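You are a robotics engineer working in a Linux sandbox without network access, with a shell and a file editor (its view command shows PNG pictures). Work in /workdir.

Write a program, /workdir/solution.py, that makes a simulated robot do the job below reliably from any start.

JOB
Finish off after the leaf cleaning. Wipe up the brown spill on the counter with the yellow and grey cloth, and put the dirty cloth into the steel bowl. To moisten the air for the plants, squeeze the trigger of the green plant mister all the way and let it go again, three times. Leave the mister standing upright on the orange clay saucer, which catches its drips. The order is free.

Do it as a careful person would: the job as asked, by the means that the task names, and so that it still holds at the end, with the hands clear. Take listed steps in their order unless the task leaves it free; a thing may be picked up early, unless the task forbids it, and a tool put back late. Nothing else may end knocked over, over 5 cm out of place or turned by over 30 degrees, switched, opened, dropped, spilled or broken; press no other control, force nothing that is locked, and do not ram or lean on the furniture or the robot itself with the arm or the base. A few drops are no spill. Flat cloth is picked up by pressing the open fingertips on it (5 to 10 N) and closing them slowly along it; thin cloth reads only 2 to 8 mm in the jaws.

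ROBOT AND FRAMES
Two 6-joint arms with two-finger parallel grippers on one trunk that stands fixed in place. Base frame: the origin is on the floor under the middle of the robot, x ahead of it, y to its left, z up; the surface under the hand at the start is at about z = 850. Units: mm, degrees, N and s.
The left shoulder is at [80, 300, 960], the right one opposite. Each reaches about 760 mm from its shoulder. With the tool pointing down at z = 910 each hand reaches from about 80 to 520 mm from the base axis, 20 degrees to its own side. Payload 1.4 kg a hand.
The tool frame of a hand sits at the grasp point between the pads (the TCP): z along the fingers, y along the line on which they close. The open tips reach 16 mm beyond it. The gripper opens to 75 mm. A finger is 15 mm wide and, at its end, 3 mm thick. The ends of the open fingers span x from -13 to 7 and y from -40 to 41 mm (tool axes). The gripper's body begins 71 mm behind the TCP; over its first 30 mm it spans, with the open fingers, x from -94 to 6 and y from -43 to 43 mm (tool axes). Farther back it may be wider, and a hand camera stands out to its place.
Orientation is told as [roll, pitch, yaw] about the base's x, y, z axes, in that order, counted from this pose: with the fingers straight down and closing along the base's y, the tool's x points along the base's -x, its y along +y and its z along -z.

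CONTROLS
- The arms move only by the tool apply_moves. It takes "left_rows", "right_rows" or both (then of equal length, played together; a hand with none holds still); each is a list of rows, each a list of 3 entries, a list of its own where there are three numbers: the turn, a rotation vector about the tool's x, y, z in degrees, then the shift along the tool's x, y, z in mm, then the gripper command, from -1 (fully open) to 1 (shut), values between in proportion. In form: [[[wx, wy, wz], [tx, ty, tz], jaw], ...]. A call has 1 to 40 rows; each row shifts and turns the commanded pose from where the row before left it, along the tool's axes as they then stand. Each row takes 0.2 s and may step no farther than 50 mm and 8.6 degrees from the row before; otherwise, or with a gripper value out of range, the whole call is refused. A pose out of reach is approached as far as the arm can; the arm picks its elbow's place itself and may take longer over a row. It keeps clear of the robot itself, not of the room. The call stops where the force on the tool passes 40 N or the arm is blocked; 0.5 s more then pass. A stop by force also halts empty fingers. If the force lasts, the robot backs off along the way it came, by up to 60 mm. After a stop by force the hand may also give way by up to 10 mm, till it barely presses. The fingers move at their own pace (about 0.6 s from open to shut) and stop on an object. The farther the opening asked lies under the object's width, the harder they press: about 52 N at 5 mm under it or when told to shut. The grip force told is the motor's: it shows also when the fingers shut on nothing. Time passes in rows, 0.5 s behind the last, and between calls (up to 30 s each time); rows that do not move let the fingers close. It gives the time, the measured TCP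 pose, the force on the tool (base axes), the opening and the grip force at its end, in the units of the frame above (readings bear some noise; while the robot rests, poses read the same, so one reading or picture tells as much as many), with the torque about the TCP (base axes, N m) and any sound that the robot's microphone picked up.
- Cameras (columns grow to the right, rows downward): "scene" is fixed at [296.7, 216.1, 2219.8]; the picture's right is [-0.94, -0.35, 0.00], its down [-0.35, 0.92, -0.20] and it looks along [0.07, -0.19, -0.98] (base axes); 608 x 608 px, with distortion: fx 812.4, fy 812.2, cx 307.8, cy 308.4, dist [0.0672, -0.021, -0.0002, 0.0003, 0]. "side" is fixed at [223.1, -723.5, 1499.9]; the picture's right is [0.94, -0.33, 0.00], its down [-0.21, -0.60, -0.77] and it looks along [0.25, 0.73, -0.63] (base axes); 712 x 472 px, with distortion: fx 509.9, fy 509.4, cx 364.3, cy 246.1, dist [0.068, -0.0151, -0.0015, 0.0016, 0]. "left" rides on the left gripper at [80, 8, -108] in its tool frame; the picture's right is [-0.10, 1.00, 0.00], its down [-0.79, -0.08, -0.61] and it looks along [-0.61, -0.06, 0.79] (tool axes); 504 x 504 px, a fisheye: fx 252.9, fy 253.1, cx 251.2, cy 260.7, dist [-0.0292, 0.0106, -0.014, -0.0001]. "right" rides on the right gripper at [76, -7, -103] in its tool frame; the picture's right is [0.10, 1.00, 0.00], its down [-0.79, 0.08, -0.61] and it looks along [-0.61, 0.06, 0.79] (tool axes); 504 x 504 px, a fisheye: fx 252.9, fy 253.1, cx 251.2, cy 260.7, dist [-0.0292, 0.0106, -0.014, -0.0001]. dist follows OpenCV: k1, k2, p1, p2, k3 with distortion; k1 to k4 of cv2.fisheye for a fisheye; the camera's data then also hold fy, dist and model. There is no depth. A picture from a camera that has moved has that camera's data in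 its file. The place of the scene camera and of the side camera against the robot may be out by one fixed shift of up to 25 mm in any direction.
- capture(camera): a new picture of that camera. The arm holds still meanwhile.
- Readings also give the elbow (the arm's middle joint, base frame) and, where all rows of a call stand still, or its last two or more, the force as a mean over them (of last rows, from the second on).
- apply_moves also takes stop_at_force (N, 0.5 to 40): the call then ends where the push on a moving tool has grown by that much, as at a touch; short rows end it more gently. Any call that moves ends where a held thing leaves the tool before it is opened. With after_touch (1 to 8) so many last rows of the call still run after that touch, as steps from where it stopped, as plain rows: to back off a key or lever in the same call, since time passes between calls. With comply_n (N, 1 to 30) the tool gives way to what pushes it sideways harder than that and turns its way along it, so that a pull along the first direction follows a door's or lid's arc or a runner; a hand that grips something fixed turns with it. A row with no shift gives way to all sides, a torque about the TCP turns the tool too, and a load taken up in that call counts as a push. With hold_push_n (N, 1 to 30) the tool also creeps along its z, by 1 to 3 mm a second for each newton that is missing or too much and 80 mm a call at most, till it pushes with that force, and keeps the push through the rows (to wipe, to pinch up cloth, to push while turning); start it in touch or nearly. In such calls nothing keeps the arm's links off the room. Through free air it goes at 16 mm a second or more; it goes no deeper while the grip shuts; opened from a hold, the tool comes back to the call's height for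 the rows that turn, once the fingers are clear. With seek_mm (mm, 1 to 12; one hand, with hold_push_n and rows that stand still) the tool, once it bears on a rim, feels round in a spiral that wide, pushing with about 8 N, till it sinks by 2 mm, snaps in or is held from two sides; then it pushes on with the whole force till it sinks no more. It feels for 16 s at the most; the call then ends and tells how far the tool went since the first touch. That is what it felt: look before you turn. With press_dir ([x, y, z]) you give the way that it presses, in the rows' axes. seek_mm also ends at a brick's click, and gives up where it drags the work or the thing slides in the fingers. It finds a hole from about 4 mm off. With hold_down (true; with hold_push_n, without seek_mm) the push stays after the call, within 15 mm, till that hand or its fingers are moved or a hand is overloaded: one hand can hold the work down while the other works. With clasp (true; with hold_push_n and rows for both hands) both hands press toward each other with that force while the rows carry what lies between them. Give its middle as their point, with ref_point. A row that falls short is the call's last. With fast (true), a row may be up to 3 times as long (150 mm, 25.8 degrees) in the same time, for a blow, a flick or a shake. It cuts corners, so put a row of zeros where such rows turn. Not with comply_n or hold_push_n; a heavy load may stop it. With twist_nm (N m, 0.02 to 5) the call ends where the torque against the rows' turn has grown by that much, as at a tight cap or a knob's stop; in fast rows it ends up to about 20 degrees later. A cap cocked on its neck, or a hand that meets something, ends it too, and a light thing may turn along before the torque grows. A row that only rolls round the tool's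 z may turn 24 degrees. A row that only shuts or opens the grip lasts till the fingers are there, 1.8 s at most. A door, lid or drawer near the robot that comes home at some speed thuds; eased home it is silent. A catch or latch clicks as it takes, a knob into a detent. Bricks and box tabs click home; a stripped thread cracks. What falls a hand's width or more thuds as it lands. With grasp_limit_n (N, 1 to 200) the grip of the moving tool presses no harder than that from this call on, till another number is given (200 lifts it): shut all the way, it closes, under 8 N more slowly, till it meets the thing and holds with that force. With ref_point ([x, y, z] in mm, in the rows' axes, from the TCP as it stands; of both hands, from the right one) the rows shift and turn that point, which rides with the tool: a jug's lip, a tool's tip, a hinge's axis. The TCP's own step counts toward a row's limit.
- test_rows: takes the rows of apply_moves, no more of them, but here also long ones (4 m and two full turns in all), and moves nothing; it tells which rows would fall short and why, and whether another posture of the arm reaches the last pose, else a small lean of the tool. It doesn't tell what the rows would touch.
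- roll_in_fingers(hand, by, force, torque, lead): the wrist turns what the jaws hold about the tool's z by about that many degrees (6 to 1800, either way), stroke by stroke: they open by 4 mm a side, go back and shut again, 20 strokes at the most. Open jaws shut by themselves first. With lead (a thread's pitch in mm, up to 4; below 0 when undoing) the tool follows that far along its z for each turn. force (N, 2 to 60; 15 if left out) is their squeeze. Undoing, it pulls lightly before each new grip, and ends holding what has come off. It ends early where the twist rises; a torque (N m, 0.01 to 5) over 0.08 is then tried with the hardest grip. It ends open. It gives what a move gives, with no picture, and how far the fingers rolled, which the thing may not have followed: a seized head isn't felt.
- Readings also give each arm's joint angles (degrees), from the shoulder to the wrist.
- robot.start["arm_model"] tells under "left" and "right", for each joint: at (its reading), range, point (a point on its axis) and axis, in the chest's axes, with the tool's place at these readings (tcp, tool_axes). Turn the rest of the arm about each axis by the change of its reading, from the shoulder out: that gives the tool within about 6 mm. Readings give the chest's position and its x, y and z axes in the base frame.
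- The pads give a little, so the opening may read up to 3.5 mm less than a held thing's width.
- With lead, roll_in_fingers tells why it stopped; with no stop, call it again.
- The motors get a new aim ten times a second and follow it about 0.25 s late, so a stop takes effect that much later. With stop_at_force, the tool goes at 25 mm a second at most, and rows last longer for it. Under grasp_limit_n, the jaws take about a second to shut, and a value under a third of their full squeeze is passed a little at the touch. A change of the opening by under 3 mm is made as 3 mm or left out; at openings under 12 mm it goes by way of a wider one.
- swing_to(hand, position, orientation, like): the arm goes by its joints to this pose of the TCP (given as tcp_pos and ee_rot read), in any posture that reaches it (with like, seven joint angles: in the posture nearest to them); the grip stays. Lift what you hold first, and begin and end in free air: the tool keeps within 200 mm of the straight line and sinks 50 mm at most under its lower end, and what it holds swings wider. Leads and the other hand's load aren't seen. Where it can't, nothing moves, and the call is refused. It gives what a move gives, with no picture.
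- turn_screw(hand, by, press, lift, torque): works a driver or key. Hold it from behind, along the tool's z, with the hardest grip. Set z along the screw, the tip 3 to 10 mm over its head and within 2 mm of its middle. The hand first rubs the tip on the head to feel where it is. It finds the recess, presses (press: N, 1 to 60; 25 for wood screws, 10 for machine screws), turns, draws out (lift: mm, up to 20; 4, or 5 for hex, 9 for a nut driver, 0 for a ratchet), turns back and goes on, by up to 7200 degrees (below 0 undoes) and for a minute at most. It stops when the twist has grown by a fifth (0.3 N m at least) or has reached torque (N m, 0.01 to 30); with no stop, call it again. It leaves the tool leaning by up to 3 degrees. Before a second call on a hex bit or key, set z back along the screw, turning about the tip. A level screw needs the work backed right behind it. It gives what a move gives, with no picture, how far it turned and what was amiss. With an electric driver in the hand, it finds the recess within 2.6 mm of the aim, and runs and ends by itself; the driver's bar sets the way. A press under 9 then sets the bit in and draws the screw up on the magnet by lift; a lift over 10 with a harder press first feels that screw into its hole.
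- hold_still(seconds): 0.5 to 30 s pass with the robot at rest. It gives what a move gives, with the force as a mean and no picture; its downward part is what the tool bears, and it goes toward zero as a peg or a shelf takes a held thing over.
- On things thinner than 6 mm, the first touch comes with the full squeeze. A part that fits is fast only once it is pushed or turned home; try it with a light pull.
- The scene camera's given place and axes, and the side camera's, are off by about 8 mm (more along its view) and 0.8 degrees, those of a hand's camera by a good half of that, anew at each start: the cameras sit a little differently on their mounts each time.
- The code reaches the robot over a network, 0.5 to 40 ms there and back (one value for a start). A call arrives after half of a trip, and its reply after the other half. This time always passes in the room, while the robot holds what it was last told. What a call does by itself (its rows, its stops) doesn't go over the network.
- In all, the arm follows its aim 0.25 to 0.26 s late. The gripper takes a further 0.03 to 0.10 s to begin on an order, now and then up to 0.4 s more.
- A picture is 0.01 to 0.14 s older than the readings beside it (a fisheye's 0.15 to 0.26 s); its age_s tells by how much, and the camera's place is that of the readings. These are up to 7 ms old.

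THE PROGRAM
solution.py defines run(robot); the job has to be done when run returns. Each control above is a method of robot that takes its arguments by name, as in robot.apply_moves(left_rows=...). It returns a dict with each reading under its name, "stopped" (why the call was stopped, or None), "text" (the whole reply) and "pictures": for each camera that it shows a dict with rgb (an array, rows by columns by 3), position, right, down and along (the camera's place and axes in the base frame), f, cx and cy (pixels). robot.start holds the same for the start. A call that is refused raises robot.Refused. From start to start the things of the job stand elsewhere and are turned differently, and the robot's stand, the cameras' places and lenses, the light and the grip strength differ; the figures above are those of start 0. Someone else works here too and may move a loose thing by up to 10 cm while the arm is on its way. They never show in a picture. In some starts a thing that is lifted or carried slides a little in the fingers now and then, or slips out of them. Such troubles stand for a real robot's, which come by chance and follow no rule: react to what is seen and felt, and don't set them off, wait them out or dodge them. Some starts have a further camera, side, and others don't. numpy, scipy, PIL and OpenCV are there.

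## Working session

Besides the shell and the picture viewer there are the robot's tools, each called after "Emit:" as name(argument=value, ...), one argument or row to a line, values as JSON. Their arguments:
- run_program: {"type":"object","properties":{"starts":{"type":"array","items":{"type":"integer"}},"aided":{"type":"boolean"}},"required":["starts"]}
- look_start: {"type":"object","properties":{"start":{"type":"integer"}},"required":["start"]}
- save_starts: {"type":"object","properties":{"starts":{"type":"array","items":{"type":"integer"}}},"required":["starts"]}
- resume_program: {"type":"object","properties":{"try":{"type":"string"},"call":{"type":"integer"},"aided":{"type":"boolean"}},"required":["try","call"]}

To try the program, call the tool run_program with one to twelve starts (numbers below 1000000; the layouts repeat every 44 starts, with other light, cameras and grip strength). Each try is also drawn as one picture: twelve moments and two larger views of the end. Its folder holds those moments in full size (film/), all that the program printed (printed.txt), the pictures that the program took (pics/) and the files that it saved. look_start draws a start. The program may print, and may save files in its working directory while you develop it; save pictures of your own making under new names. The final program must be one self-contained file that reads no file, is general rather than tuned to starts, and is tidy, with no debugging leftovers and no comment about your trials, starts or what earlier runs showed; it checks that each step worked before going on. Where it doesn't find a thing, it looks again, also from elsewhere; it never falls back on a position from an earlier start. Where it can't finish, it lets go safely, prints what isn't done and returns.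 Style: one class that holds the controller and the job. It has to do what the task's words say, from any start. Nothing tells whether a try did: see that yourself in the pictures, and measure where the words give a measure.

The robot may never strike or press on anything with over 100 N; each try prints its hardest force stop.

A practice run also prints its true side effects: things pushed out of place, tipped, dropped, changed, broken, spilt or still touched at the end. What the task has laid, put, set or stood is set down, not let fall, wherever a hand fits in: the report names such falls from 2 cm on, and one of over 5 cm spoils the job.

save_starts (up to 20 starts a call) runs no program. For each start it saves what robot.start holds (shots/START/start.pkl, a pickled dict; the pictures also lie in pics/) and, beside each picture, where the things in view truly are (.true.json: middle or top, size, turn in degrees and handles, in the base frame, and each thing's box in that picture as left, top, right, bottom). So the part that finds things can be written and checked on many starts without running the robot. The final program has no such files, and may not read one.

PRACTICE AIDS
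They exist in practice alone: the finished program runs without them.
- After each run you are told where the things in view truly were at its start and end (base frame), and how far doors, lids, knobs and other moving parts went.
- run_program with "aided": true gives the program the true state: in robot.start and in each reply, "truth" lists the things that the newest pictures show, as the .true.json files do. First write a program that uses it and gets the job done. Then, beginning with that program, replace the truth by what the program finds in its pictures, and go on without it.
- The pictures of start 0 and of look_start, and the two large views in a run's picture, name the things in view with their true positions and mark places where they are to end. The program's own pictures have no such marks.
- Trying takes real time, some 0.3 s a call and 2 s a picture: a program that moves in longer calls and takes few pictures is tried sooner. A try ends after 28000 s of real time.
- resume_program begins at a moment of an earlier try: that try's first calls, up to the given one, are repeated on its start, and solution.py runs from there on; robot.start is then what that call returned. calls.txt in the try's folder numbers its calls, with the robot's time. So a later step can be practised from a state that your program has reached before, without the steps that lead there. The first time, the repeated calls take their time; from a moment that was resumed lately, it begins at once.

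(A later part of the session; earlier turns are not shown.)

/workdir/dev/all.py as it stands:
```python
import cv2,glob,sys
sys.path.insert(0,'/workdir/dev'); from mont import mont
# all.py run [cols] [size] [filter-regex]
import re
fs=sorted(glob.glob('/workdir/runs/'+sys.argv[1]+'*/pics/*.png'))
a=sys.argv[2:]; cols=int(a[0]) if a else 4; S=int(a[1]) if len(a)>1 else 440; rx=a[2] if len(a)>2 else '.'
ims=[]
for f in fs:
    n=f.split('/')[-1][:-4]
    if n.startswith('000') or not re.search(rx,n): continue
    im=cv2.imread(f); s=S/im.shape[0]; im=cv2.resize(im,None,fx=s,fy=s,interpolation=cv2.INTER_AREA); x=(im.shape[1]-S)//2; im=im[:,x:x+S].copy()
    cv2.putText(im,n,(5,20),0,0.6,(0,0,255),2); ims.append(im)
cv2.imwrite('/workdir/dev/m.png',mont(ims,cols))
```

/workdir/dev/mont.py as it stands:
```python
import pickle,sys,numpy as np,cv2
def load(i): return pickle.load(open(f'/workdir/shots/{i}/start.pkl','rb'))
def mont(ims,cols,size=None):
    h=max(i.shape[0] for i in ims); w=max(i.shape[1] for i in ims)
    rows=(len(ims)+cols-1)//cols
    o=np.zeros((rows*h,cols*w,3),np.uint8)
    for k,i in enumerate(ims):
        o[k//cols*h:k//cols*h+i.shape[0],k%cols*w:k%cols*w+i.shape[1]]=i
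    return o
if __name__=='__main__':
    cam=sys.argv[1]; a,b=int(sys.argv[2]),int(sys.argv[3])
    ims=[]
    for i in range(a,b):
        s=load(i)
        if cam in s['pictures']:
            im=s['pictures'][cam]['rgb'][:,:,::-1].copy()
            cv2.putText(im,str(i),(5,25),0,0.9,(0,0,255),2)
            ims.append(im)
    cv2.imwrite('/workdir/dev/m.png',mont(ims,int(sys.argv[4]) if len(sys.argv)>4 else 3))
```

View /workdir/dev/m.png

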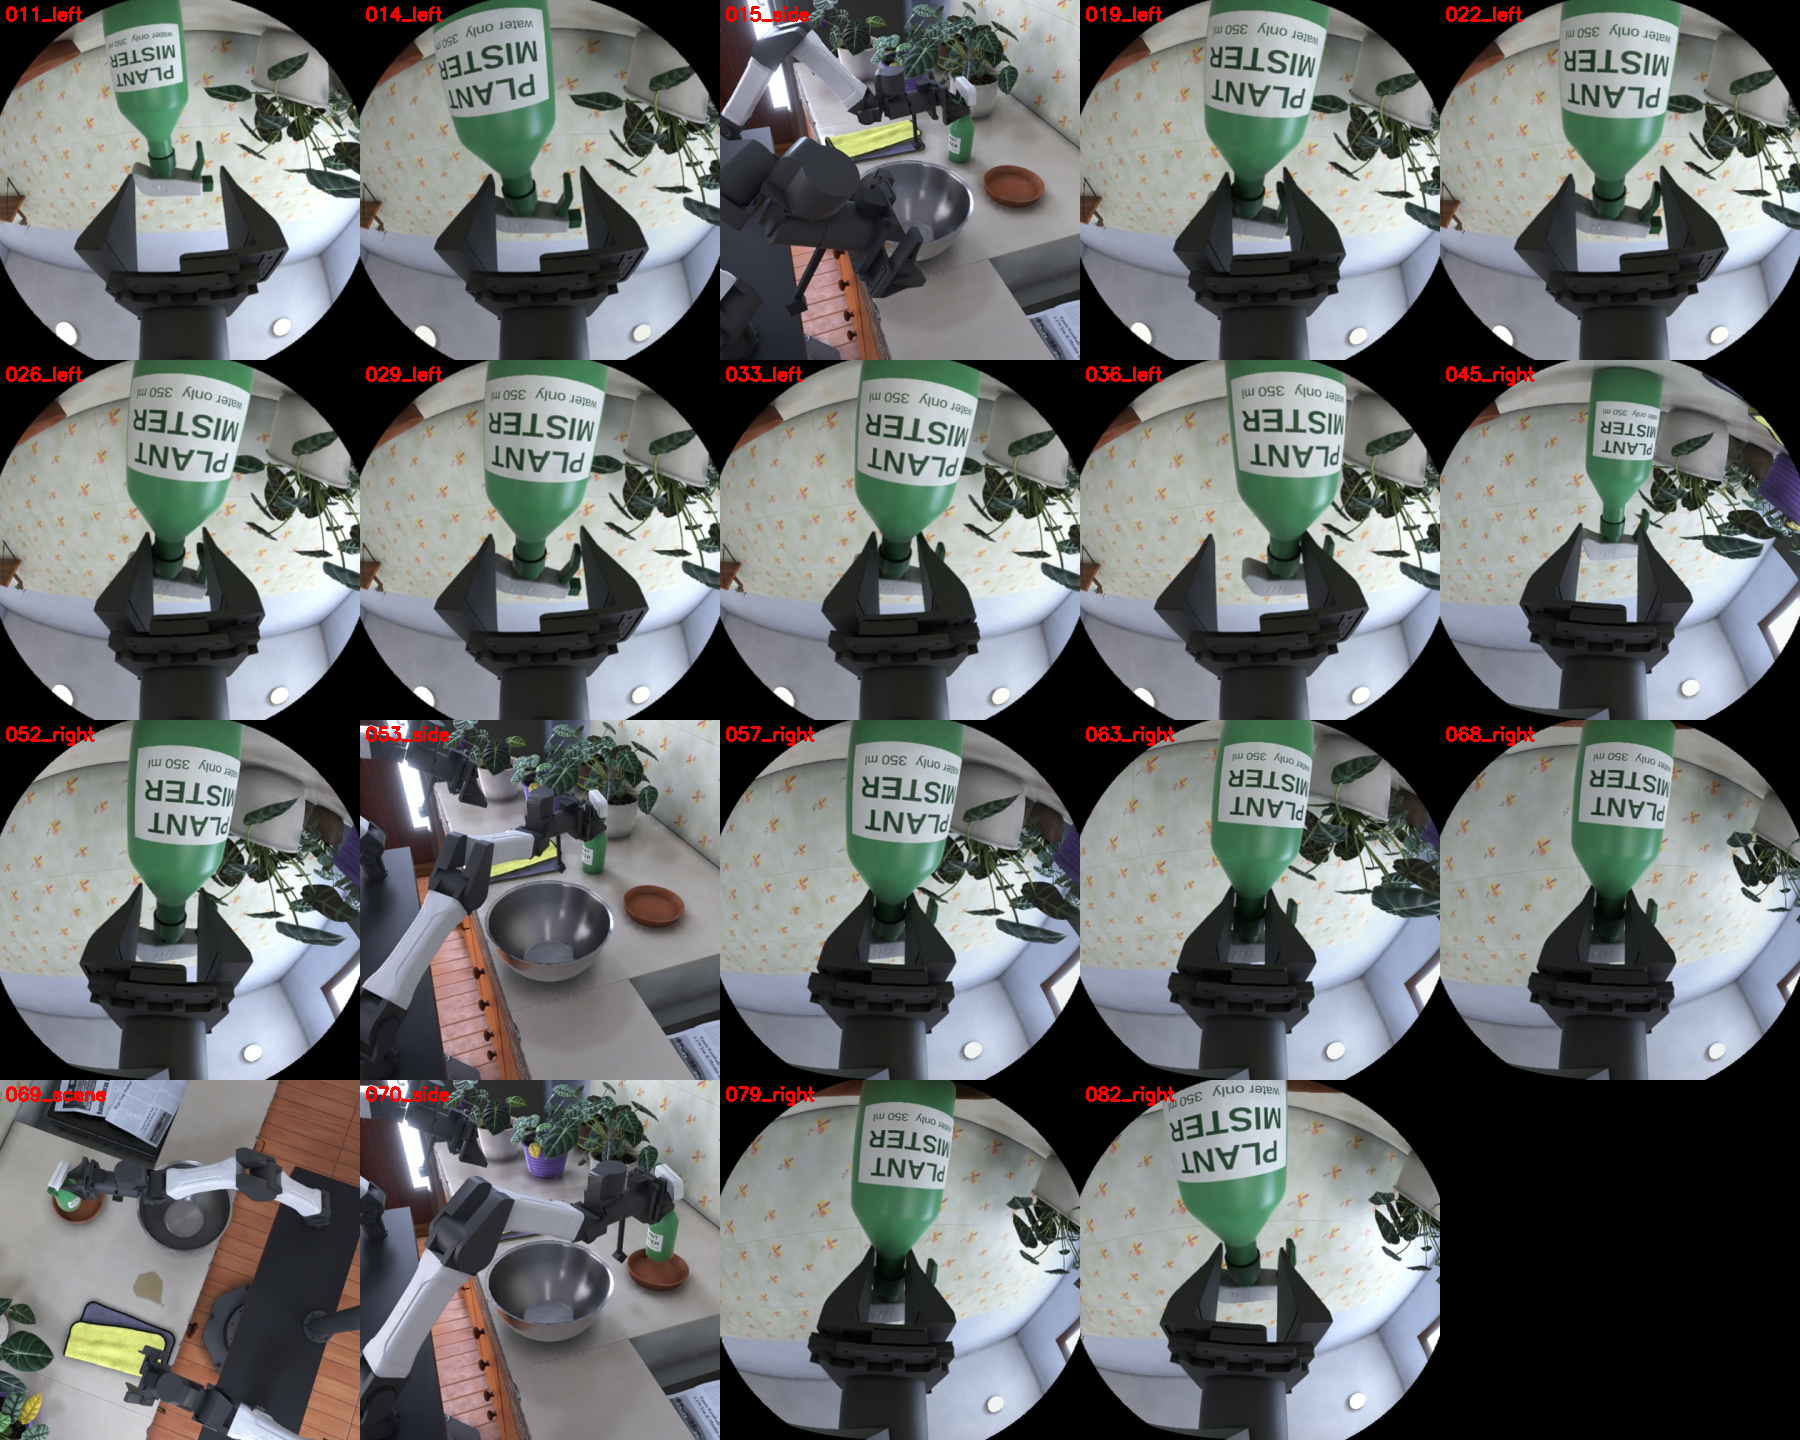

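```bash
cd /workdir; sed -n 3,48p runs/007*/printed.txt | sed "s/'size.*'yaw'/yaw/; s/'name': 'plant mister', //" | cut -c1-170; python3 - <<'E'
import pickle
L=pickle.load(open('/workdir/runs/007_start0/log.pkl','rb'))
print(L[13][1]['text'])
E
```

```text
3  r t 5.2 p [ 329.7 -399.7 1082.8] rot [-0.7, -60.3, 0.6] F [1.5, -2.1, 3.1] op 75.0 0.0 
4  l t 8.2 p [ 453.4  199.1 1053.8] rot [0.2, -60.1, 0.0] F [5.6, -1.9, 3.0] op 75.0 0.1 
5  l t 10.1 p [ 598.   108.4 1004.4] rot [-177.4, -84.6, 177.4] F [-6.2, 4.1, 2.6] op 75.0 0.1 
6 corr l t 10.8 p [ 600.4  104.4 1003.4] rot [-179.3, -84.8, 179.1] F [-5.1, 3.3, 0.6] op 75.0 0.0 
7 corr l t 11.6 p [ 600.4  104.5 1003.6] rot [-179.2, -84.8, 179.0] F [-1.9, 1.4, 1.1] op 75.0 0.0 
8 corr l t 12.3 p [ 600.2  104.9 1001. ] rot [177.8, -85.0, -177.7] F [-2.8, 2.1, 1.4] op 75.0 0.1 
10  l t 14.2 p [ 652.2  103.8 1005.1] rot [176.9, -84.6, -176.5] F [-7.7, 3.0, 1.1] op 75.0 0.1 
11 corr l t 15.0 p [ 655.   104.9 1001.8] rot [-179.6, -85.0, 179.7] F [-4.4, 1.5, 1.3] op 75.0 0.0 
14 grip l t 17.0 p [ 655.7  100.8 1001.3] rot [-166.0, -85.1, 165.0] F [-1.9, 1.5, 0.8] op 45.4 46.4 ['heard: click']
15  l t 18.1 p [ 655.7  100.8 1001.3] rot [-166.0, -85.1, 165.0] F [-2.6, 1.0, 0.5] op 45.4 45.9 
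20.0 {'centre': [661.0, 107.0, 935.0], yaw: -89.0, 'tilt': 10, 'foot_top_z': [849.0, 1021.0]}
17 grip l t 19.5 p [ 656.2  104.9 1000.3] rot [-169.9, -85.4, 169.9] F [-2.3, 0.9, 0.8] op 75.0 0.2 
18  l t 20.4 p [ 656.2  104.9 1000.3] rot [-169.9, -85.4, 169.9] F [-3.2, 1.5, 0.8] op 75.0 0.4 
-0.0 [662.0, 110.0, 934.0] -90.0
20 grip l t 22.6 p [ 656.5  104.2 1000.2] rot [-170.4, -85.4, 169.9] F [0.8, -0.7, 1.2] op 44.5 49.9 ['heard: click']
21  l t 23.7 p [ 656.5  104.  1000.1] rot [-170.4, -85.4, 170.0] F [-1.1, 0.3, 1.6] op 44.5 50.2 
20.0 {'centre': [661.0, 112.0, 935.0], yaw: -89.0, 'tilt': 11, 'foot_top_z': [849.0, 1021.0]}
23 grip l t 25.1 p [656.2 105.3 999.1] rot [-175.0, -85.6, 174.9] F [-1.2, 0.6, 0.7] op 75.0 0.2 
24  l t 26.0 p [656.3 105.4 999.1] rot [-175.0, -85.6, 174.9] F [-0.5, 1.9, 1.7] op 75.0 0.0 
-0.0 [661.0, 113.0, 935.0] -89.0
26 grip l t 27.9 p [656.9 105.8 997.4] rot [-175.0, -85.9, 174.7] F [-0.5, 1.1, 1.2] op 34.2 0.5 ['heard: click', 'stopped in row 4 (left hand): the held thing left the t
27  l t 29.0 p [656.9 106.  997.4] rot [-174.7, -85.9, 174.5] F [-0.1, 0.7, 0.2] op 34.2 0.2 
-0.0 {'centre': [663.0, 121.0, 935.0], yaw: -93.0, 'tilt': 10, 'foot_top_z': [848.0, 1022.0]}
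29 grip l t 30.4 p [656.9 107.6 997.8] rot [-174.7, -85.9, 174.9] F [0.7, -0.4, 0.5] op 75.0 0.0 
30  l t 31.3 p [656.9 107.6 997.7] rot [-174.7, -85.9, 175.0] F [-0.1, -0.7, -0.8] op 75.0 0.0 
-0.0 [661.0, 135.0, 932.0] -93.0
32  l t 33.4 p [582.8 104.7 995.4] rot [178.5, -86.0, -179.1] F [4.1, -1.6, -1.5] op 75.0 0.0 
33  l t 36.0 p [ 375.9  279.3 1046.3] rot [-0.2, -60.7, 0.3] F [-2.6, -1.3, -4.0] op 75.0 0.3 
34  r t 38.9 p [ 496.9 -101.  1125.8] rot [164.8, -88.4, -152.5] F [-3.3, -2.3, -0.5] op 75.0 0.1 
35  r t 41.2 p [ 593.4  119.1 1125.2] rot [177.3, -87.3, -165.2] F [-8.8, -9.0, -1.9] op 50.0 0.0 
36  r t 42.7 p [ 594.2  123.5 1005.4] rot [-176.4, -87.8, -171.9] F [0.5, 0.5, 3.0] op 50.0 0.0 
37 corr r t 43.4 p [592.4 121.6 998.5] rot [-174.4, -87.9, -173.8] F [4.5, 4.0, 0.9] op 50.0 0.0 
39  r t 45.8 p [ 656.3  133.6 1000.1] rot [-169.2, -87.8, -178.8] F [-9.8, -9.3, 0.4] op 50.0 0.1 
40 corr r t 46.5 p [ 656.6  135.2 1003.6] rot [173.1, -88.1, -161.1] F [7.1, 6.1, 0.8] op 50.0 0.1 
41 corr r t 47.2 p [ 656.3  135.  1000.2] rot [177.5, -88.4, -165.6] F [-8.8, -7.2, 1.2] op 50.0 0.2 
42 corr r t 48.0 p [ 655.3  135.9 1000.6] rot [172.2, -87.9, -160.2] F [2.3, 2.3, -0.5] op 50.0 0.1 
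43 corr r t 48.7 p [ 656.3  134.5 1000.3] rot [176.5, -88.0, -164.6] F [-1.4, -1.2, 1.2] op 50.0 0.0 
46 grip r t 50.8 p [ 657.   135.1 1002.6] rot [175.2, -87.1, -162.9] F [1.2, 1.6, 0.6] op 27.5 51.3 
47  r t 51.9 p [ 657.   135.  1002.6] rot [175.3, -87.1, -162.9] F [1.3, 1.0, 0.0] op 27.5 51.2 
49  r t 53.4 p [ 656.3  133.9 1007.1] rot [-43.0, -84.9, 55.2] F [-10.9, -10.7, -4.3] op 27.5 51.4 
50 corr r t 54.3 p [ 657.9  133.7 1018.3] rot [-57.4, -87.8, 69.0] F [9.1, 7.9, -3.4] op 27.9 51.9 
51 corr r t 55.3 p [ 654.9  132.6 1058. ] rot [168.0, -87.2, -156.1] F [6.6, 5.7, -3.7] op 27.9 51.9 
52 corr r t 56.1 p [ 654.   133.9 1066.8] rot [168.2, -86.7, -156.4] F [-12.3, -11.7, -3.6] op 27.9 52.7 
53 corr r t 56.8 p [ 656.   135.6 1054.9] rot [175.1, -87.4, -163.1] F [-7.5, -7.2, -3.1] op 27.9 52.4 
{'centre': [674.0, 140.0, 982.0], yaw: -91.0, 'tilt': 8, 'foot_top_z': [896.0, 1068.0]} -0.0
55  r t 60.6 p [ 718.9  -92.5 1029.1] rot [106.4, -86.8, -94.1] F [6.0, -0.5, -3.0] op 27.9 52.0 
time_s: 17.0
left_tcp_pos: [655.7, 100.8, 1001.3]
left_ee_rot: [-166.0, -85.1, 165.0]
left_wrist_force: [-1.9, 1.5, 0.8]
left_mean force: [-2.93, 0.74, 0.64]
left_moment: [-0.14, 0.01, 0.01]
left_opening: 45.4
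left_gripper_force: 46.4
left_joint angles: [24.6, 38.9, 0.0, 98.7, -52.8, 113.6, -0.9]
left_elbow: [228.9, 223.1, 1165.0]
right_tcp_pos: [329.3, -399.9, 1082.4]
right_ee_rot: [-0.6, -60.3, 0.4]
right_wrist_force: [2.0, -1.1, 1.6]
right_mean force: [1.33, -0.5, 1.94]
right_moment: [-0.03, 0.02, -0.01]
right_opening: 75.0
right_gripper_force: 0.1
right_joint angles: [-34.0, -34.0, 0.0, 122.6, 35.8, 61.1, -18.7]
right_elbow: [-46.0, -229.1, 1179.0]
left joints allow a turn about the tool's z of: [110.0, -110.0]
chest position: [0.1, 0.0, 960.1]
chest axes: [[1.0, 0.0, 0.0], [0.0, 1.0, 0.0], [0.0, 0.0, 1.0]]
heard: click
```

```bash
cd /workdir
cat > dev/lib2.py <<'E'
import numpy as np, pickle, time
from scipy.spatial.transform import Rotation as Rot
np.set_printoptions(precision=1,suppress=True,linewidth=200)
R0=np.diag([-1.,1,-1])
L,R_='left','right'
def rpy(r,p,y): return Rot.from_euler('xyz',[r,p,y],degrees=True).as_matrix()@R0
def rv(R): return np.degrees(Rot.from_matrix(R).as_rotvec())
def ex(w): return Rot.from_rotvec(np.radians(w)).as_matrix()
def jawof(mm): return float(np.clip(1-2*mm/75,-1,1))
class C:
    def __init__(s,robot):
        s.r=robot; s.last=dict(robot.start); s.jaw={}; s.log=[]; s.T={}; s.cmd={}; s.quiet=False
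        for h in ('left','right'):
            s.jaw[h]=1 if s.last[h+'_gripper_force']>5 else jawof(s.last[h+'_opening']); s.cmd[h]=s.pose(h)
        s.tr(robot.start)
    def tr(s,r):
        for t in r.get('truth',[]): s.T[t['name']]=t
    def pose(s,h): return np.array(s.last[h+'_tcp_pos'],float),rpy(*s.last[h+'_ee_rot'])
    def rows(s,h,way,step=30,turn=6):
        p0,Ra=s.cmd[h]; out=[]
        for p,R in way:
            p=np.array(p,float); R=Ra if R is None else R
            w=rv(Ra.T@R); n=int(max(1,np.ceil(np.linalg.norm(p-p0)/step),np.ceil(np.linalg.norm(w)/turn)))
            for k in range(n):
                out.append([(w/n).tolist(),((Ra@ex(w*k/n)).T@(p-p0)/n).tolist(),s.jaw[h]])
            p0,Ra=p,R
        s.cmd[h]=(p0,Ra)
        return out
    def note(s,r,h=None,tag=''):
        s.last.update(r); s.log.append((tag,dict(r),dict(s.cmd))); s.tr(r)
        if h and not s.quiet:
            p,R=s.pose(h); pc,Rc=s.cmd[h]
            extra=[l[:90] for l in r['text'].split('\n') if not l.startswith(('left_','right_','time_s','chest','left joints allow','right joints allow'))]
            print(len(s.log),tag,h[0],p,'e',p-pc,rv(R@Rc.T),'F',r[h+'_wrist_force'],'op',r[h+'_opening'],r[h+'_gripper_force'],extra or '')
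        return r
    def play(s,h,rows,tag='',**kw):
        for i in range(0,len(rows),40):
            r=s.note(s.r.apply_moves(**{h+'_rows':rows[i:i+40]},**kw),h,tag)
            if r['stopped']: break
        return r
    def go(s,h,p,R=None,jaw=None,step=30,turn=6,tail=0,tag='',**kw):
        if jaw is not None: s.jaw[h]=jaw
        return s.play(h,s.rows(h,[(p,R)],step,turn)+s.still(h,tail),tag,**kw)
    def swing(s,h,p,e):
        s.cmd[h]=(np.array(p,float),rpy(*e)); return s.note(s.r.swing_to(hand=h,position=list(map(float,p)),orientation=list(e)),h,'swing')
    def fine(s,h,p,R,tol=1.5,n=4,**kw):
        s.go(h,p,R,**kw)
        for i in range(n):
            pm,Rm=s.pose(h)
            if np.linalg.norm(pm-p)<tol: break
            s.go(h,s.cmd[h][0]+p-pm,R@Rm.T@s.cmd[h][1],tag='corr')
    def rel(s,h,d,**kw): return s.go(h,s.cmd[h][0]+d,**kw)
    def still(s,h,n): return [[[0,0,0],[0,0,0],s.jaw[h]]]*n
    def grip(s,h,jaw,n=1,tail=0,tag='grip',**kw):
        j0=s.jaw[h]; s.jaw[h]=jaw
        return s.play(h,[[[0,0,0],[0,0,0],float(j)] for j in np.linspace(j0,jaw,n+1)[1:]]+s.still(h,tail),tag,**kw)
    def cap(s,c,tag=''):
        r=s.r.capture(camera=c); s.log.append((tag or 'cap',r,dict(s.cmd))); s.last.update(r); s.tr(r); return r['pictures'][c]
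    def mis(s):
        m=s.T['plant mister']; print('   mister',m['centre'],m['yaw'],'tilt',m['tilt'],m['foot_top_z'],'trig',s.T['trigger of the mister']['now'])
    def save(s): pickle.dump(s.log,open('log.pkl','wb'))
E
cat > dev/e.py <<'E'
def run(robot):
    c=C(robot); c.quiet=True
    try:
        m=np.array(c.T['plant mister']['centre']); m[2]=850
        c.rel(R_,[0,0,110])
        c.swing(R_,[330,-400,1080],[0,-60,0])
        Rh=rpy(0,-92,5); f=Rh[:,2]
        c.go(R_,[500,-100,1130],Rh)
        c.go(R_,m+[0,0,270]-80*f,Rh,jaw=jawof(50))
        c.go(R_,m+[0,0,156]-80*f,Rh)
        for ax in (2,1,0):
            for sg in [1]*5+[-1]*10+[1]*5:
                c.rel(R_,np.eye(3)[ax]*2*sg,tag='s%d'%ax)
        c.fine(R_,m+[0,0,156]-5*f,Rh,step=8)
        c.grip(R_,1,3,tail=3); c.cap(R_); c.mis()
        for k in range(16):
            c.rel(R_,[0,0,6],tag='up')
        c.cap(R_); c.mis()
        for k in range(3): c.play(R_,c.still(R_,5),tag='wait')
        c.cap(R_); c.mis()
        for k in range(19):
            c.rel(R_,[0,0,-6],tag='down')
        c.cap(R_); c.mis()
    finally: c.save()
E
cat dev/lib2.py dev/e.py > solution.py
cat > dev/ident.py <<'E'
import pickle,sys,glob,numpy as np
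sys.path.insert(0,'/workdir/dev'); from kin import *
np.set_printoptions(precision=1,suppress=True,linewidth=200)
d=glob.glob('/workdir/runs/'+sys.argv[1]+'*')[0]; s=pickle.load(open('/workdir/shots/%d/start.pkl'%(int(d.split('start')[1])%44),'rb'))
h=sys.argv[2]; A=Arm(s,h); last=None
for tag,r,cmd in pickle.load(open(d+'/log.pkl','rb')):
    if tag in sys.argv[3].split(','):
        q=np.array(r[h+'_joint angles'])[J]; qc,e=A.ik(*cmd[h],q); p=np.array(r[h+'_tcp_pos'])
        if tag[0]=='s' and len(tag)==2:
            if tag!=last: print('\n',tag,end=' ')
            a=int(tag[1]); print('%.0f:%.1f'%(cmd[h][0][a],(p-cmd[h][0])[a]),end=' ')
        else: print('\n'+tag,'%.0f %.1f'%(cmd[h][0][2],p[2]),q-qc,r[h+'_wrist_force'][2],end='')
        last=tag
E
```

```text
(no output)
```

Emit:
run_program(
  starts=[5],
  aided=true,
)

```text
start 5: the program ran to its end; ended at 86 s after 110 calls; force stops 0; side effects: mister is still touched; picture: runs/008_start5/film.png
truly, at the start (base frame, mm): microfibre cloth middle [457.0, 140.0, 856.0], its own corners [[582.0, 62.0, 853.0], [598.0, 129.0, 858.0], [346.0, 79.0, 859.0], [323.0, 67.0, 854.0]], 57% lying open; steel mixing bowl middle [419.0, -259.0, 912.0], turned -177.0 degrees; trigger of the mister middle [660.0, 29.0, 1030.0], turned to -0.0 degrees (shut 0.0, open 20.0); plant mister middle [660.0, -10.0, 931.0], turned -90.0 degrees; plant saucer middle [725.0, -223.0, 864.0], turned -51.0 degrees; mid-height leaf at the front of the middle plant middle [543.0, 401.0, 1011.0], turned to 0.0 degrees (shut 0.0, open 55.0); low leaf at the front right of the left plant middle [380.0, 559.0, 952.0], turned to 0.5 degrees (shut 0.0, open 55.0); dark leaf of the left plant middle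 [501.0, 513.0, 1040.0], turned to 0.8 degrees (shut 0.0, open 55.0); largest low leaf at the front of the middle plant middle [560.0, 436.0, 988.0], turned to 0.0 degrees (shut 0.0, open 55.0); wilted leaf middle [608.0, 370.0, 975.0], turned -90.0 degrees; mid-height leaf at the front right of the left pla middle [439.0, 581.0, 1027.0], turned to 0.0 degrees (shut 0.0, open 55.0); high leaf at the front of the middle plant middle [569.0, 471.0, 1029.0], turned to 0.1 degrees (shut 0.0, open 55.0); stalk of the mid-height leaf at the front of the m middle [595.0, 429.0, 1003.0], turned to 0.1 degrees (shut 0.0, open -45.0); second largest low leaf at the front of the middle middle [578.0, 463.0, 982.0], turned to -0.0 degrees (shut 0.0, open 55.0); mid-height leaf at the front right of the middle p middle [624.0, 360.0, 1004.0], turned to 0.3 degrees (shut 0.0, open 55.0); stalk of the largest low leaf at the front of the  middle [602.0, 438.0, 979.0], turned to 0.0 degrees (shut 0.0, open -45.0)
truly, at the end (base frame, mm): microfibre cloth middle [457.0, 140.0, 856.0], its own corners [[582.0, 62.0, 853.0], [598.0, 129.0, 858.0], [346.0, 79.0, 859.0], [323.0, 67.0, 854.0]], 57% lying open; steel mixing bowl middle [419.0, -259.0, 912.0], turned -177.0 degrees; trigger of the mister middle [642.0, 14.0, 1032.0], turned to -0.0 degrees (shut 0.0, open 20.0); plant mister middle [661.0, -17.0, 932.0], turned -58.0 degrees; plant saucer middle [725.0, -223.0, 864.0], turned -51.0 degrees; spray head of the mister middle [657.0, -10.0, 967.0], turned -58.0 degrees; low leaf at the front right of the back plant middle [720.0, 158.0, 923.0], turned to 0.0 degrees (shut 0.0, open 55.0); mid-height leaf at the front right of the back pla middle [762.0, 171.0, 1027.0], turned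 to 0.1 degrees (shut 0.0, open 55.0); stalk of the low leaf at the front right of the ba middle [758.0, 180.0, 977.0], turned to -0.0 degrees (shut 0.0, open -45.0); long leaf of the back plant middle [630.0, 230.0, 1054.0], turned to 0.4 degrees (shut 0.0, open 55.0); larger mid-height leaf at the right of the back pl middle [856.0, 114.0, 1005.0], turned to 0.5 degrees (shut 0.0, open 55.0); smaller high leaf at the right of the back plant middle [800.0, 153.0, 1112.0], turned to 0.1 degrees (shut 0.0, open 55.0); stalk of the mid-height leaf at the front right of middle [786.0, 206.0, 1002.0], turned to 0.0 degrees (shut 0.0, open -45.0); larger high leaf at the right of the back plant middle [826.0, 155.0, 1074.0], turned to 0.0 degrees (shut 0.0, open 55.0); stalk of the long leaf of the back plant middle [722.0, 237.0, 1033.0], turned to 0.1 degrees (shut 0.0, open -45.0); mid-height leaf at the front of the middle plant middle [543.0, 401.0, 1011.0], turned to 0.0 degrees (shut 0.0, open 55.0)
truly, parts that move: trigger of the mister turns from 0 (shut) to 20 (open) degrees: -0 at the start, -0 to -0 on the way, -0 at the end; mid-height leaf at the front of the middle plant turns from 0 (shut) to 55 (open) degrees: 0 at the start, 0 to 0 on the way, 0 at the end; low leaf at the front right of the left plant turns from 0 (shut) to 55 (open) degrees: 0.5 at the start, 0.5 to 0.5 on the way, 0.5 at the end; dark leaf of the left plant turns from 0 (shut) to 55 (open) degrees: 0.8 at the start, 0.8 to 0.8 on the way, 0.8 at the end; largest low leaf at the front of the middle plant turns from 0 (shut) to 55 (open) degrees: 0 at the start, 0 to 0 on the way, 0 at the end; mid-height leaf at the front right of the left pla turns from 0 (shut) to 55 (open) degrees: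 0 at the start, 0 to 0 on the way, 0 at the end; high leaf at the front of the middle plant turns from 0 (shut) to 55 (open) degrees: 0.1 at the start, 0.1 to 0.1 on the way, 0.1 at the end; stalk of the mid-height leaf at the front of the m turns from 0 (shut) to -45 (open) degrees: 0.1 at the start, 0.1 to 0.1 on the way, 0.1 at the end
   mister [660.0, -10.0, 931.0] -88.0 tilt 0 [850.0, 1012.0] trig -0.0
   mister [668.0, -15.0, 933.0] -57.0 tilt 5 [848.0, 1018.0] trig -0.0
   mister [668.0, -15.0, 933.0] -58.0 tilt 5 [848.0, 1018.0] trig -0.0
   mister [661.0, -17.0, 932.0] -58.0 tilt 2 [850.0, 1014.0] trig -0.0
```

```bash
cd /workdir; python3 dev/ident.py $(ls runs | tail -1) right s0,s1,s2,grip,up,wait,down
```

```text
 s2 1005:4.0 1007:2.2 1009:-0.1 1011:-3.2 1013:-7.1 1011:-5.2 1009:-3.2 1007:-0.9 1005:2.1 1003:5.4 1001:6.4 999:4.6 997:6.3 995:7.1 993:7.0 995:4.5 997:2.2 999:-0.2 1001:-3.3 1003:-6.8 
 s1 -15:-0.1 -13:-2.0 -11:-1.6 -9:-2.4 -7:-1.9 -9:-0.4 -11:0.6 -13:1.3 -15:1.7 -17:1.3 -19:2.0 -21:1.7 -23:2.6 -25:1.7 -27:1.4 -25:-0.1 -23:-1.3 -21:-1.5 -19:-1.7 -17:-1.6 
 s0 582:-1.3 584:-1.9 586:-1.9 588:-1.9 590:-2.7 588:-1.1 586:0.1 584:0.6 582:1.3 580:1.3 578:1.6 576:2.1 574:1.6 572:1.6 570:2.1 572:0.2 574:-0.9 576:-1.7 578:-2.1 580:-2.2 
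grip 1001 1006.2 [-0.1 -0.6  0.3 -0.   0.3 -0. ] 0.6
up 1007 1006.6 [-0.1 -0.1  0.5 -0.6  0.3 -0. ] -2.0
up 1013 1007.0 [-0.1  0.4  0.4 -0.5  0.3 -0. ] -2.0
up 1019 1007.4 [-0.1  1.   0.3 -0.3  0.3 -0. ] -2.8
up 1025 1008.1 [-0.1  1.3  0.5 -0.4  0.2 -0. ] -3.1
up 1031 1008.8 [-0.2  1.5  0.7  0.1  0.1 -0. ] -4.1
up 1037 1016.1 [-0.1  1.3  0.6  0.5  0.4 -0.1] 0.3
up 1043 1015.4 [ 0.   1.7  1.2 -0.3  0.4 -0.1] -1.8
up 1049 1015.4 [-0.1  2.1  1.4 -0.3  0.3 -0.1] -2.0
up 1055 1015.7 [-0.1  2.4  1.3  0.4  0.3 -0.1] -4.1
up 1061 1016.1 [-0.1  2.7  1.5  0.7  0.3 -0.1] -4.8
up 1067 1016.1 [-0.2  2.9  1.7  1.2  0.3 -0.1] -3.7
up 1073 1019.7 [-0.1  3.   1.6  1.9  0.3 -0.1] -4.8
up 1079 1023.2 [-0.1  3.1  1.8  1.9  0.3 -0.1] -4.8
up 1085 1026.5 [-0.1  3.1  1.9  2.2  0.3 -0.1] -4.9
up 1091 1030.6 [-0.2  3.3  1.8  2.5  0.2 -0.1] -6.6
up 1097 1033.8 [-0.1  3.3  2.   2.5  0.3 -0.1] -4.5
wait 1097 1033.7 [-0.1  3.3  2.   2.6  0.3 -0.1] -5.2
wait 1097 1033.8 [-0.1  3.3  1.9  2.6  0.3 -0.1] -4.6
wait 1097 1033.8 [-0.1  3.3  1.9  2.7  0.3 -0.1] -3.6
down 1091 1033.5 [-0.1  3.1  1.   3.9  0.3 -0.1] -2.2
down 1085 1033.3 [-0.1  2.9  0.4  4.3  0.3 -0.1] -1.0
down 1079 1032.8 [-0.1  2.6  0.2  4.1  0.3 -0.1] -1.0
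down 1073 1032.4 [-0.1  2.3 -0.   3.9  0.3 -0.1] -0.1
down 1067 1032.0 [ 0.   1.9  0.1  3.1  0.3 -0.1] 0.0
down 1061 1031.6 [ 0.   1.6  0.3  2.5  0.3 -0.1] 1.3
down 1055 1031.1 [ 0.   1.3  0.1  2.3  0.3 -0.1] 1.0
down 1049 1030.5 [ 0.   0.9  0.2  2.   0.3 -0.1] 1.6
down 1043 1028.7 [ 0.   0.5  0.4  1.5  0.3 -0.1] 2.4
down 1037 1028.2 [ 0.   0.4  0.   1.1  0.3 -0.1] 2.2
down 1031 1027.0 [-0.1  0.2  0.   0.5  0.3 -0.1] 1.7
down 1025 1022.4 [-0.1 -0.   0.3  0.1  0.3 -0.1] 2.5
down 1019 1016.0 [ 0.  -0.1  0.6  0.1  0.2 -0.1] 1.8
down 1013 1007.7 [ 0.   0.2  0.4  0.1  0.1 -0.1] 2.3
down 1007 1002.5 [ 0.  -0.1  0.7  0.2 -0.1 -0.1] 2.2
down 1001 992.9 [ 0.   0.1  0.7  0.4 -0.1 -0.1] 2.2
down 995 990.0 [ 0.  -0.   0.5  0.4 -0.1 -0.1] 3.1
down 989 988.9 [ 0.1 -0.2  0.4 -0.  -0.2 -0.1] 2.6
down 983 986.3 [ 0.2 -0.4  0.5 -0.8 -0.2 -0.1] 2.9
```

```bash
cd /workdir; python3 dev/all.py 008 4 450; python3 - <<'E'
import pickle
L=pickle.load(open('/workdir/runs/008_start5/log.pkl','rb'))
print([(t,r['right_opening'],round(r['right_gripper_force'])) for t,r,c in L if t in('grip','up')])
print(set(l for t,r,c in L for l in r['text'].split('\n') if not l.startswith(('left','right_','time','chest','right joints'))))
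E
```

```text
[('grip', 28.5, 55), ('up', 28.5, 55), ('up', 28.5, 55), ('up', 28.5, 55), ('up', 28.5, 54), ('up', 28.5, 54), ('up', 0.0, 44), ('up', 0.0, 44), ('up', 0.0, 43), ('up', 0.0, 44), ('up', 0.0, 44), ('up', 0.0, 43), ('up', 0.0, 44), ('up', 0.0, 44), ('up', 0.0, 43), ('up', 0.0, 43), ('up', 0.0, 43)]
{'right hand out of reach, approached as far as the arm can: row 1 (row 1: joint 4 at its end (1 is at the shoulder); short by 28.0 mm and 0.0 degrees)', 'taken', 'stopped in row 1 (right hand): the held thing left the tool; the commanded pose is now the measured one'}
```

View /workdir/dev/m.png

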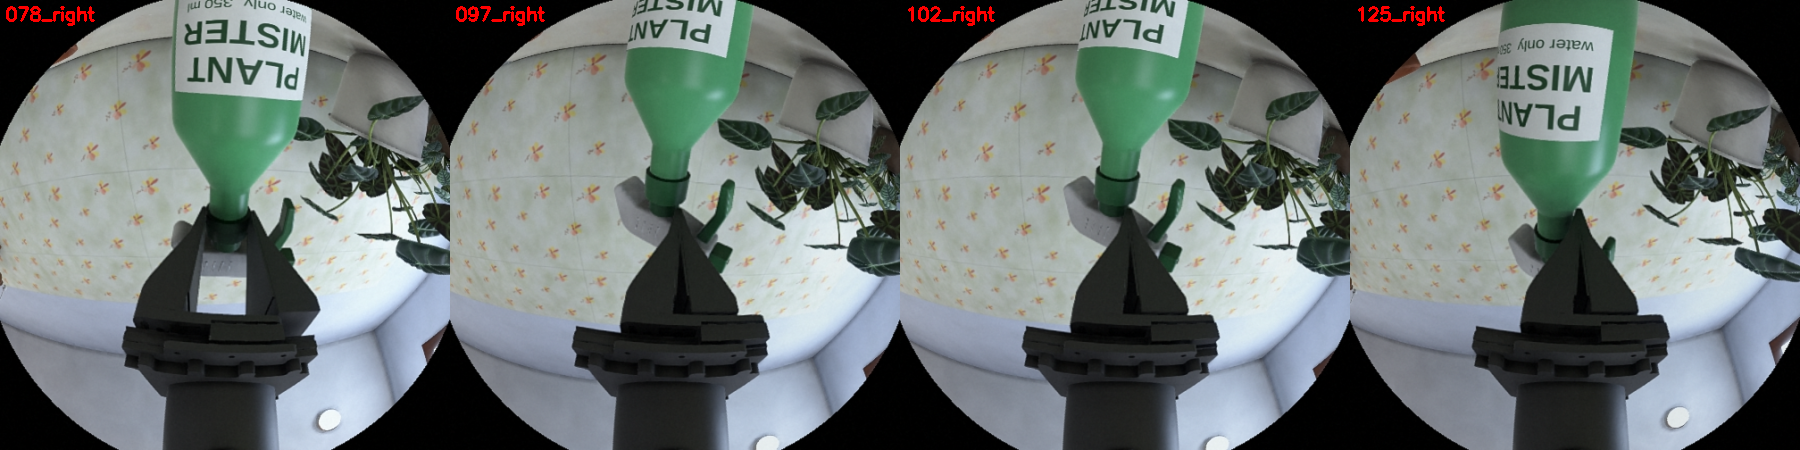

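```bash
cd /workdir
python3 - <<'E'
import sys; sys.path.insert(0,'dev')
from mont import *; from geo import *; from kin import rpy
np.set_printoptions(precision=2,suppress=True,linewidth=200)
for h in ('left','right'):
    A=[]
    for i in range(44):
        s=load(i); p=s['pictures'][h]; R=rpy(*s[h+'_ee_rot']); P=np.array(s[h+'_tcp_pos'])
        A.append(np.r_[R.T@(p['position']-P),R.T@p['along'],R.T@p['right'],p['f'],p['cx'],p['cy'],p['dist'],s[h+'_opening']])
    A=np.array(A); print(h,A.mean(0),'\n',A.std(0))
ims=[]
for i in [0,1,2,5,9,14,20,26]:
    s=load(i); ims.append(cv2.resize(s['pictures']['right']['rgb'][200:400,70:420,::-1],None,fx=1.3,fy=1.3))
M=[np.mean([cv2.cvtColor(load(i)['pictures'][h]['rgb'],cv2.COLOR_RGB2GRAY) for i in range(44)],0) for h in ('left','right')]
for m in M: ims.append(cv2.resize(cv2.cvtColor(m[200:400,70:420].astype(np.uint8),cv2.COLOR_GRAY2BGR),None,fx=1.3,fy=1.3))
cv2.imwrite('dev/m.png',mont(ims,4))
E
```

```text
left [  79.87    7.91 -106.6    -0.61   -0.06    0.79   -0.1     1.     -0.    252.9   251.2   260.7    -0.03    0.01   -0.01   -0.     74.98] 
 [0.37 0.31 0.21 0.   0.   0.   0.   0.   0.   0.   0.   0.   0.   0.   0.   0.   0.07]
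right [  79.67   -7.86 -108.     -0.61    0.06    0.79    0.1     1.     -0.    252.9   251.2   260.7    -0.03    0.01   -0.01   -0.     74.98] 
 [0.66 0.2  0.82 0.   0.   0.   0.   0.   0.   0.   0.   0.   0.   0.   0.   0.   0.07]
```

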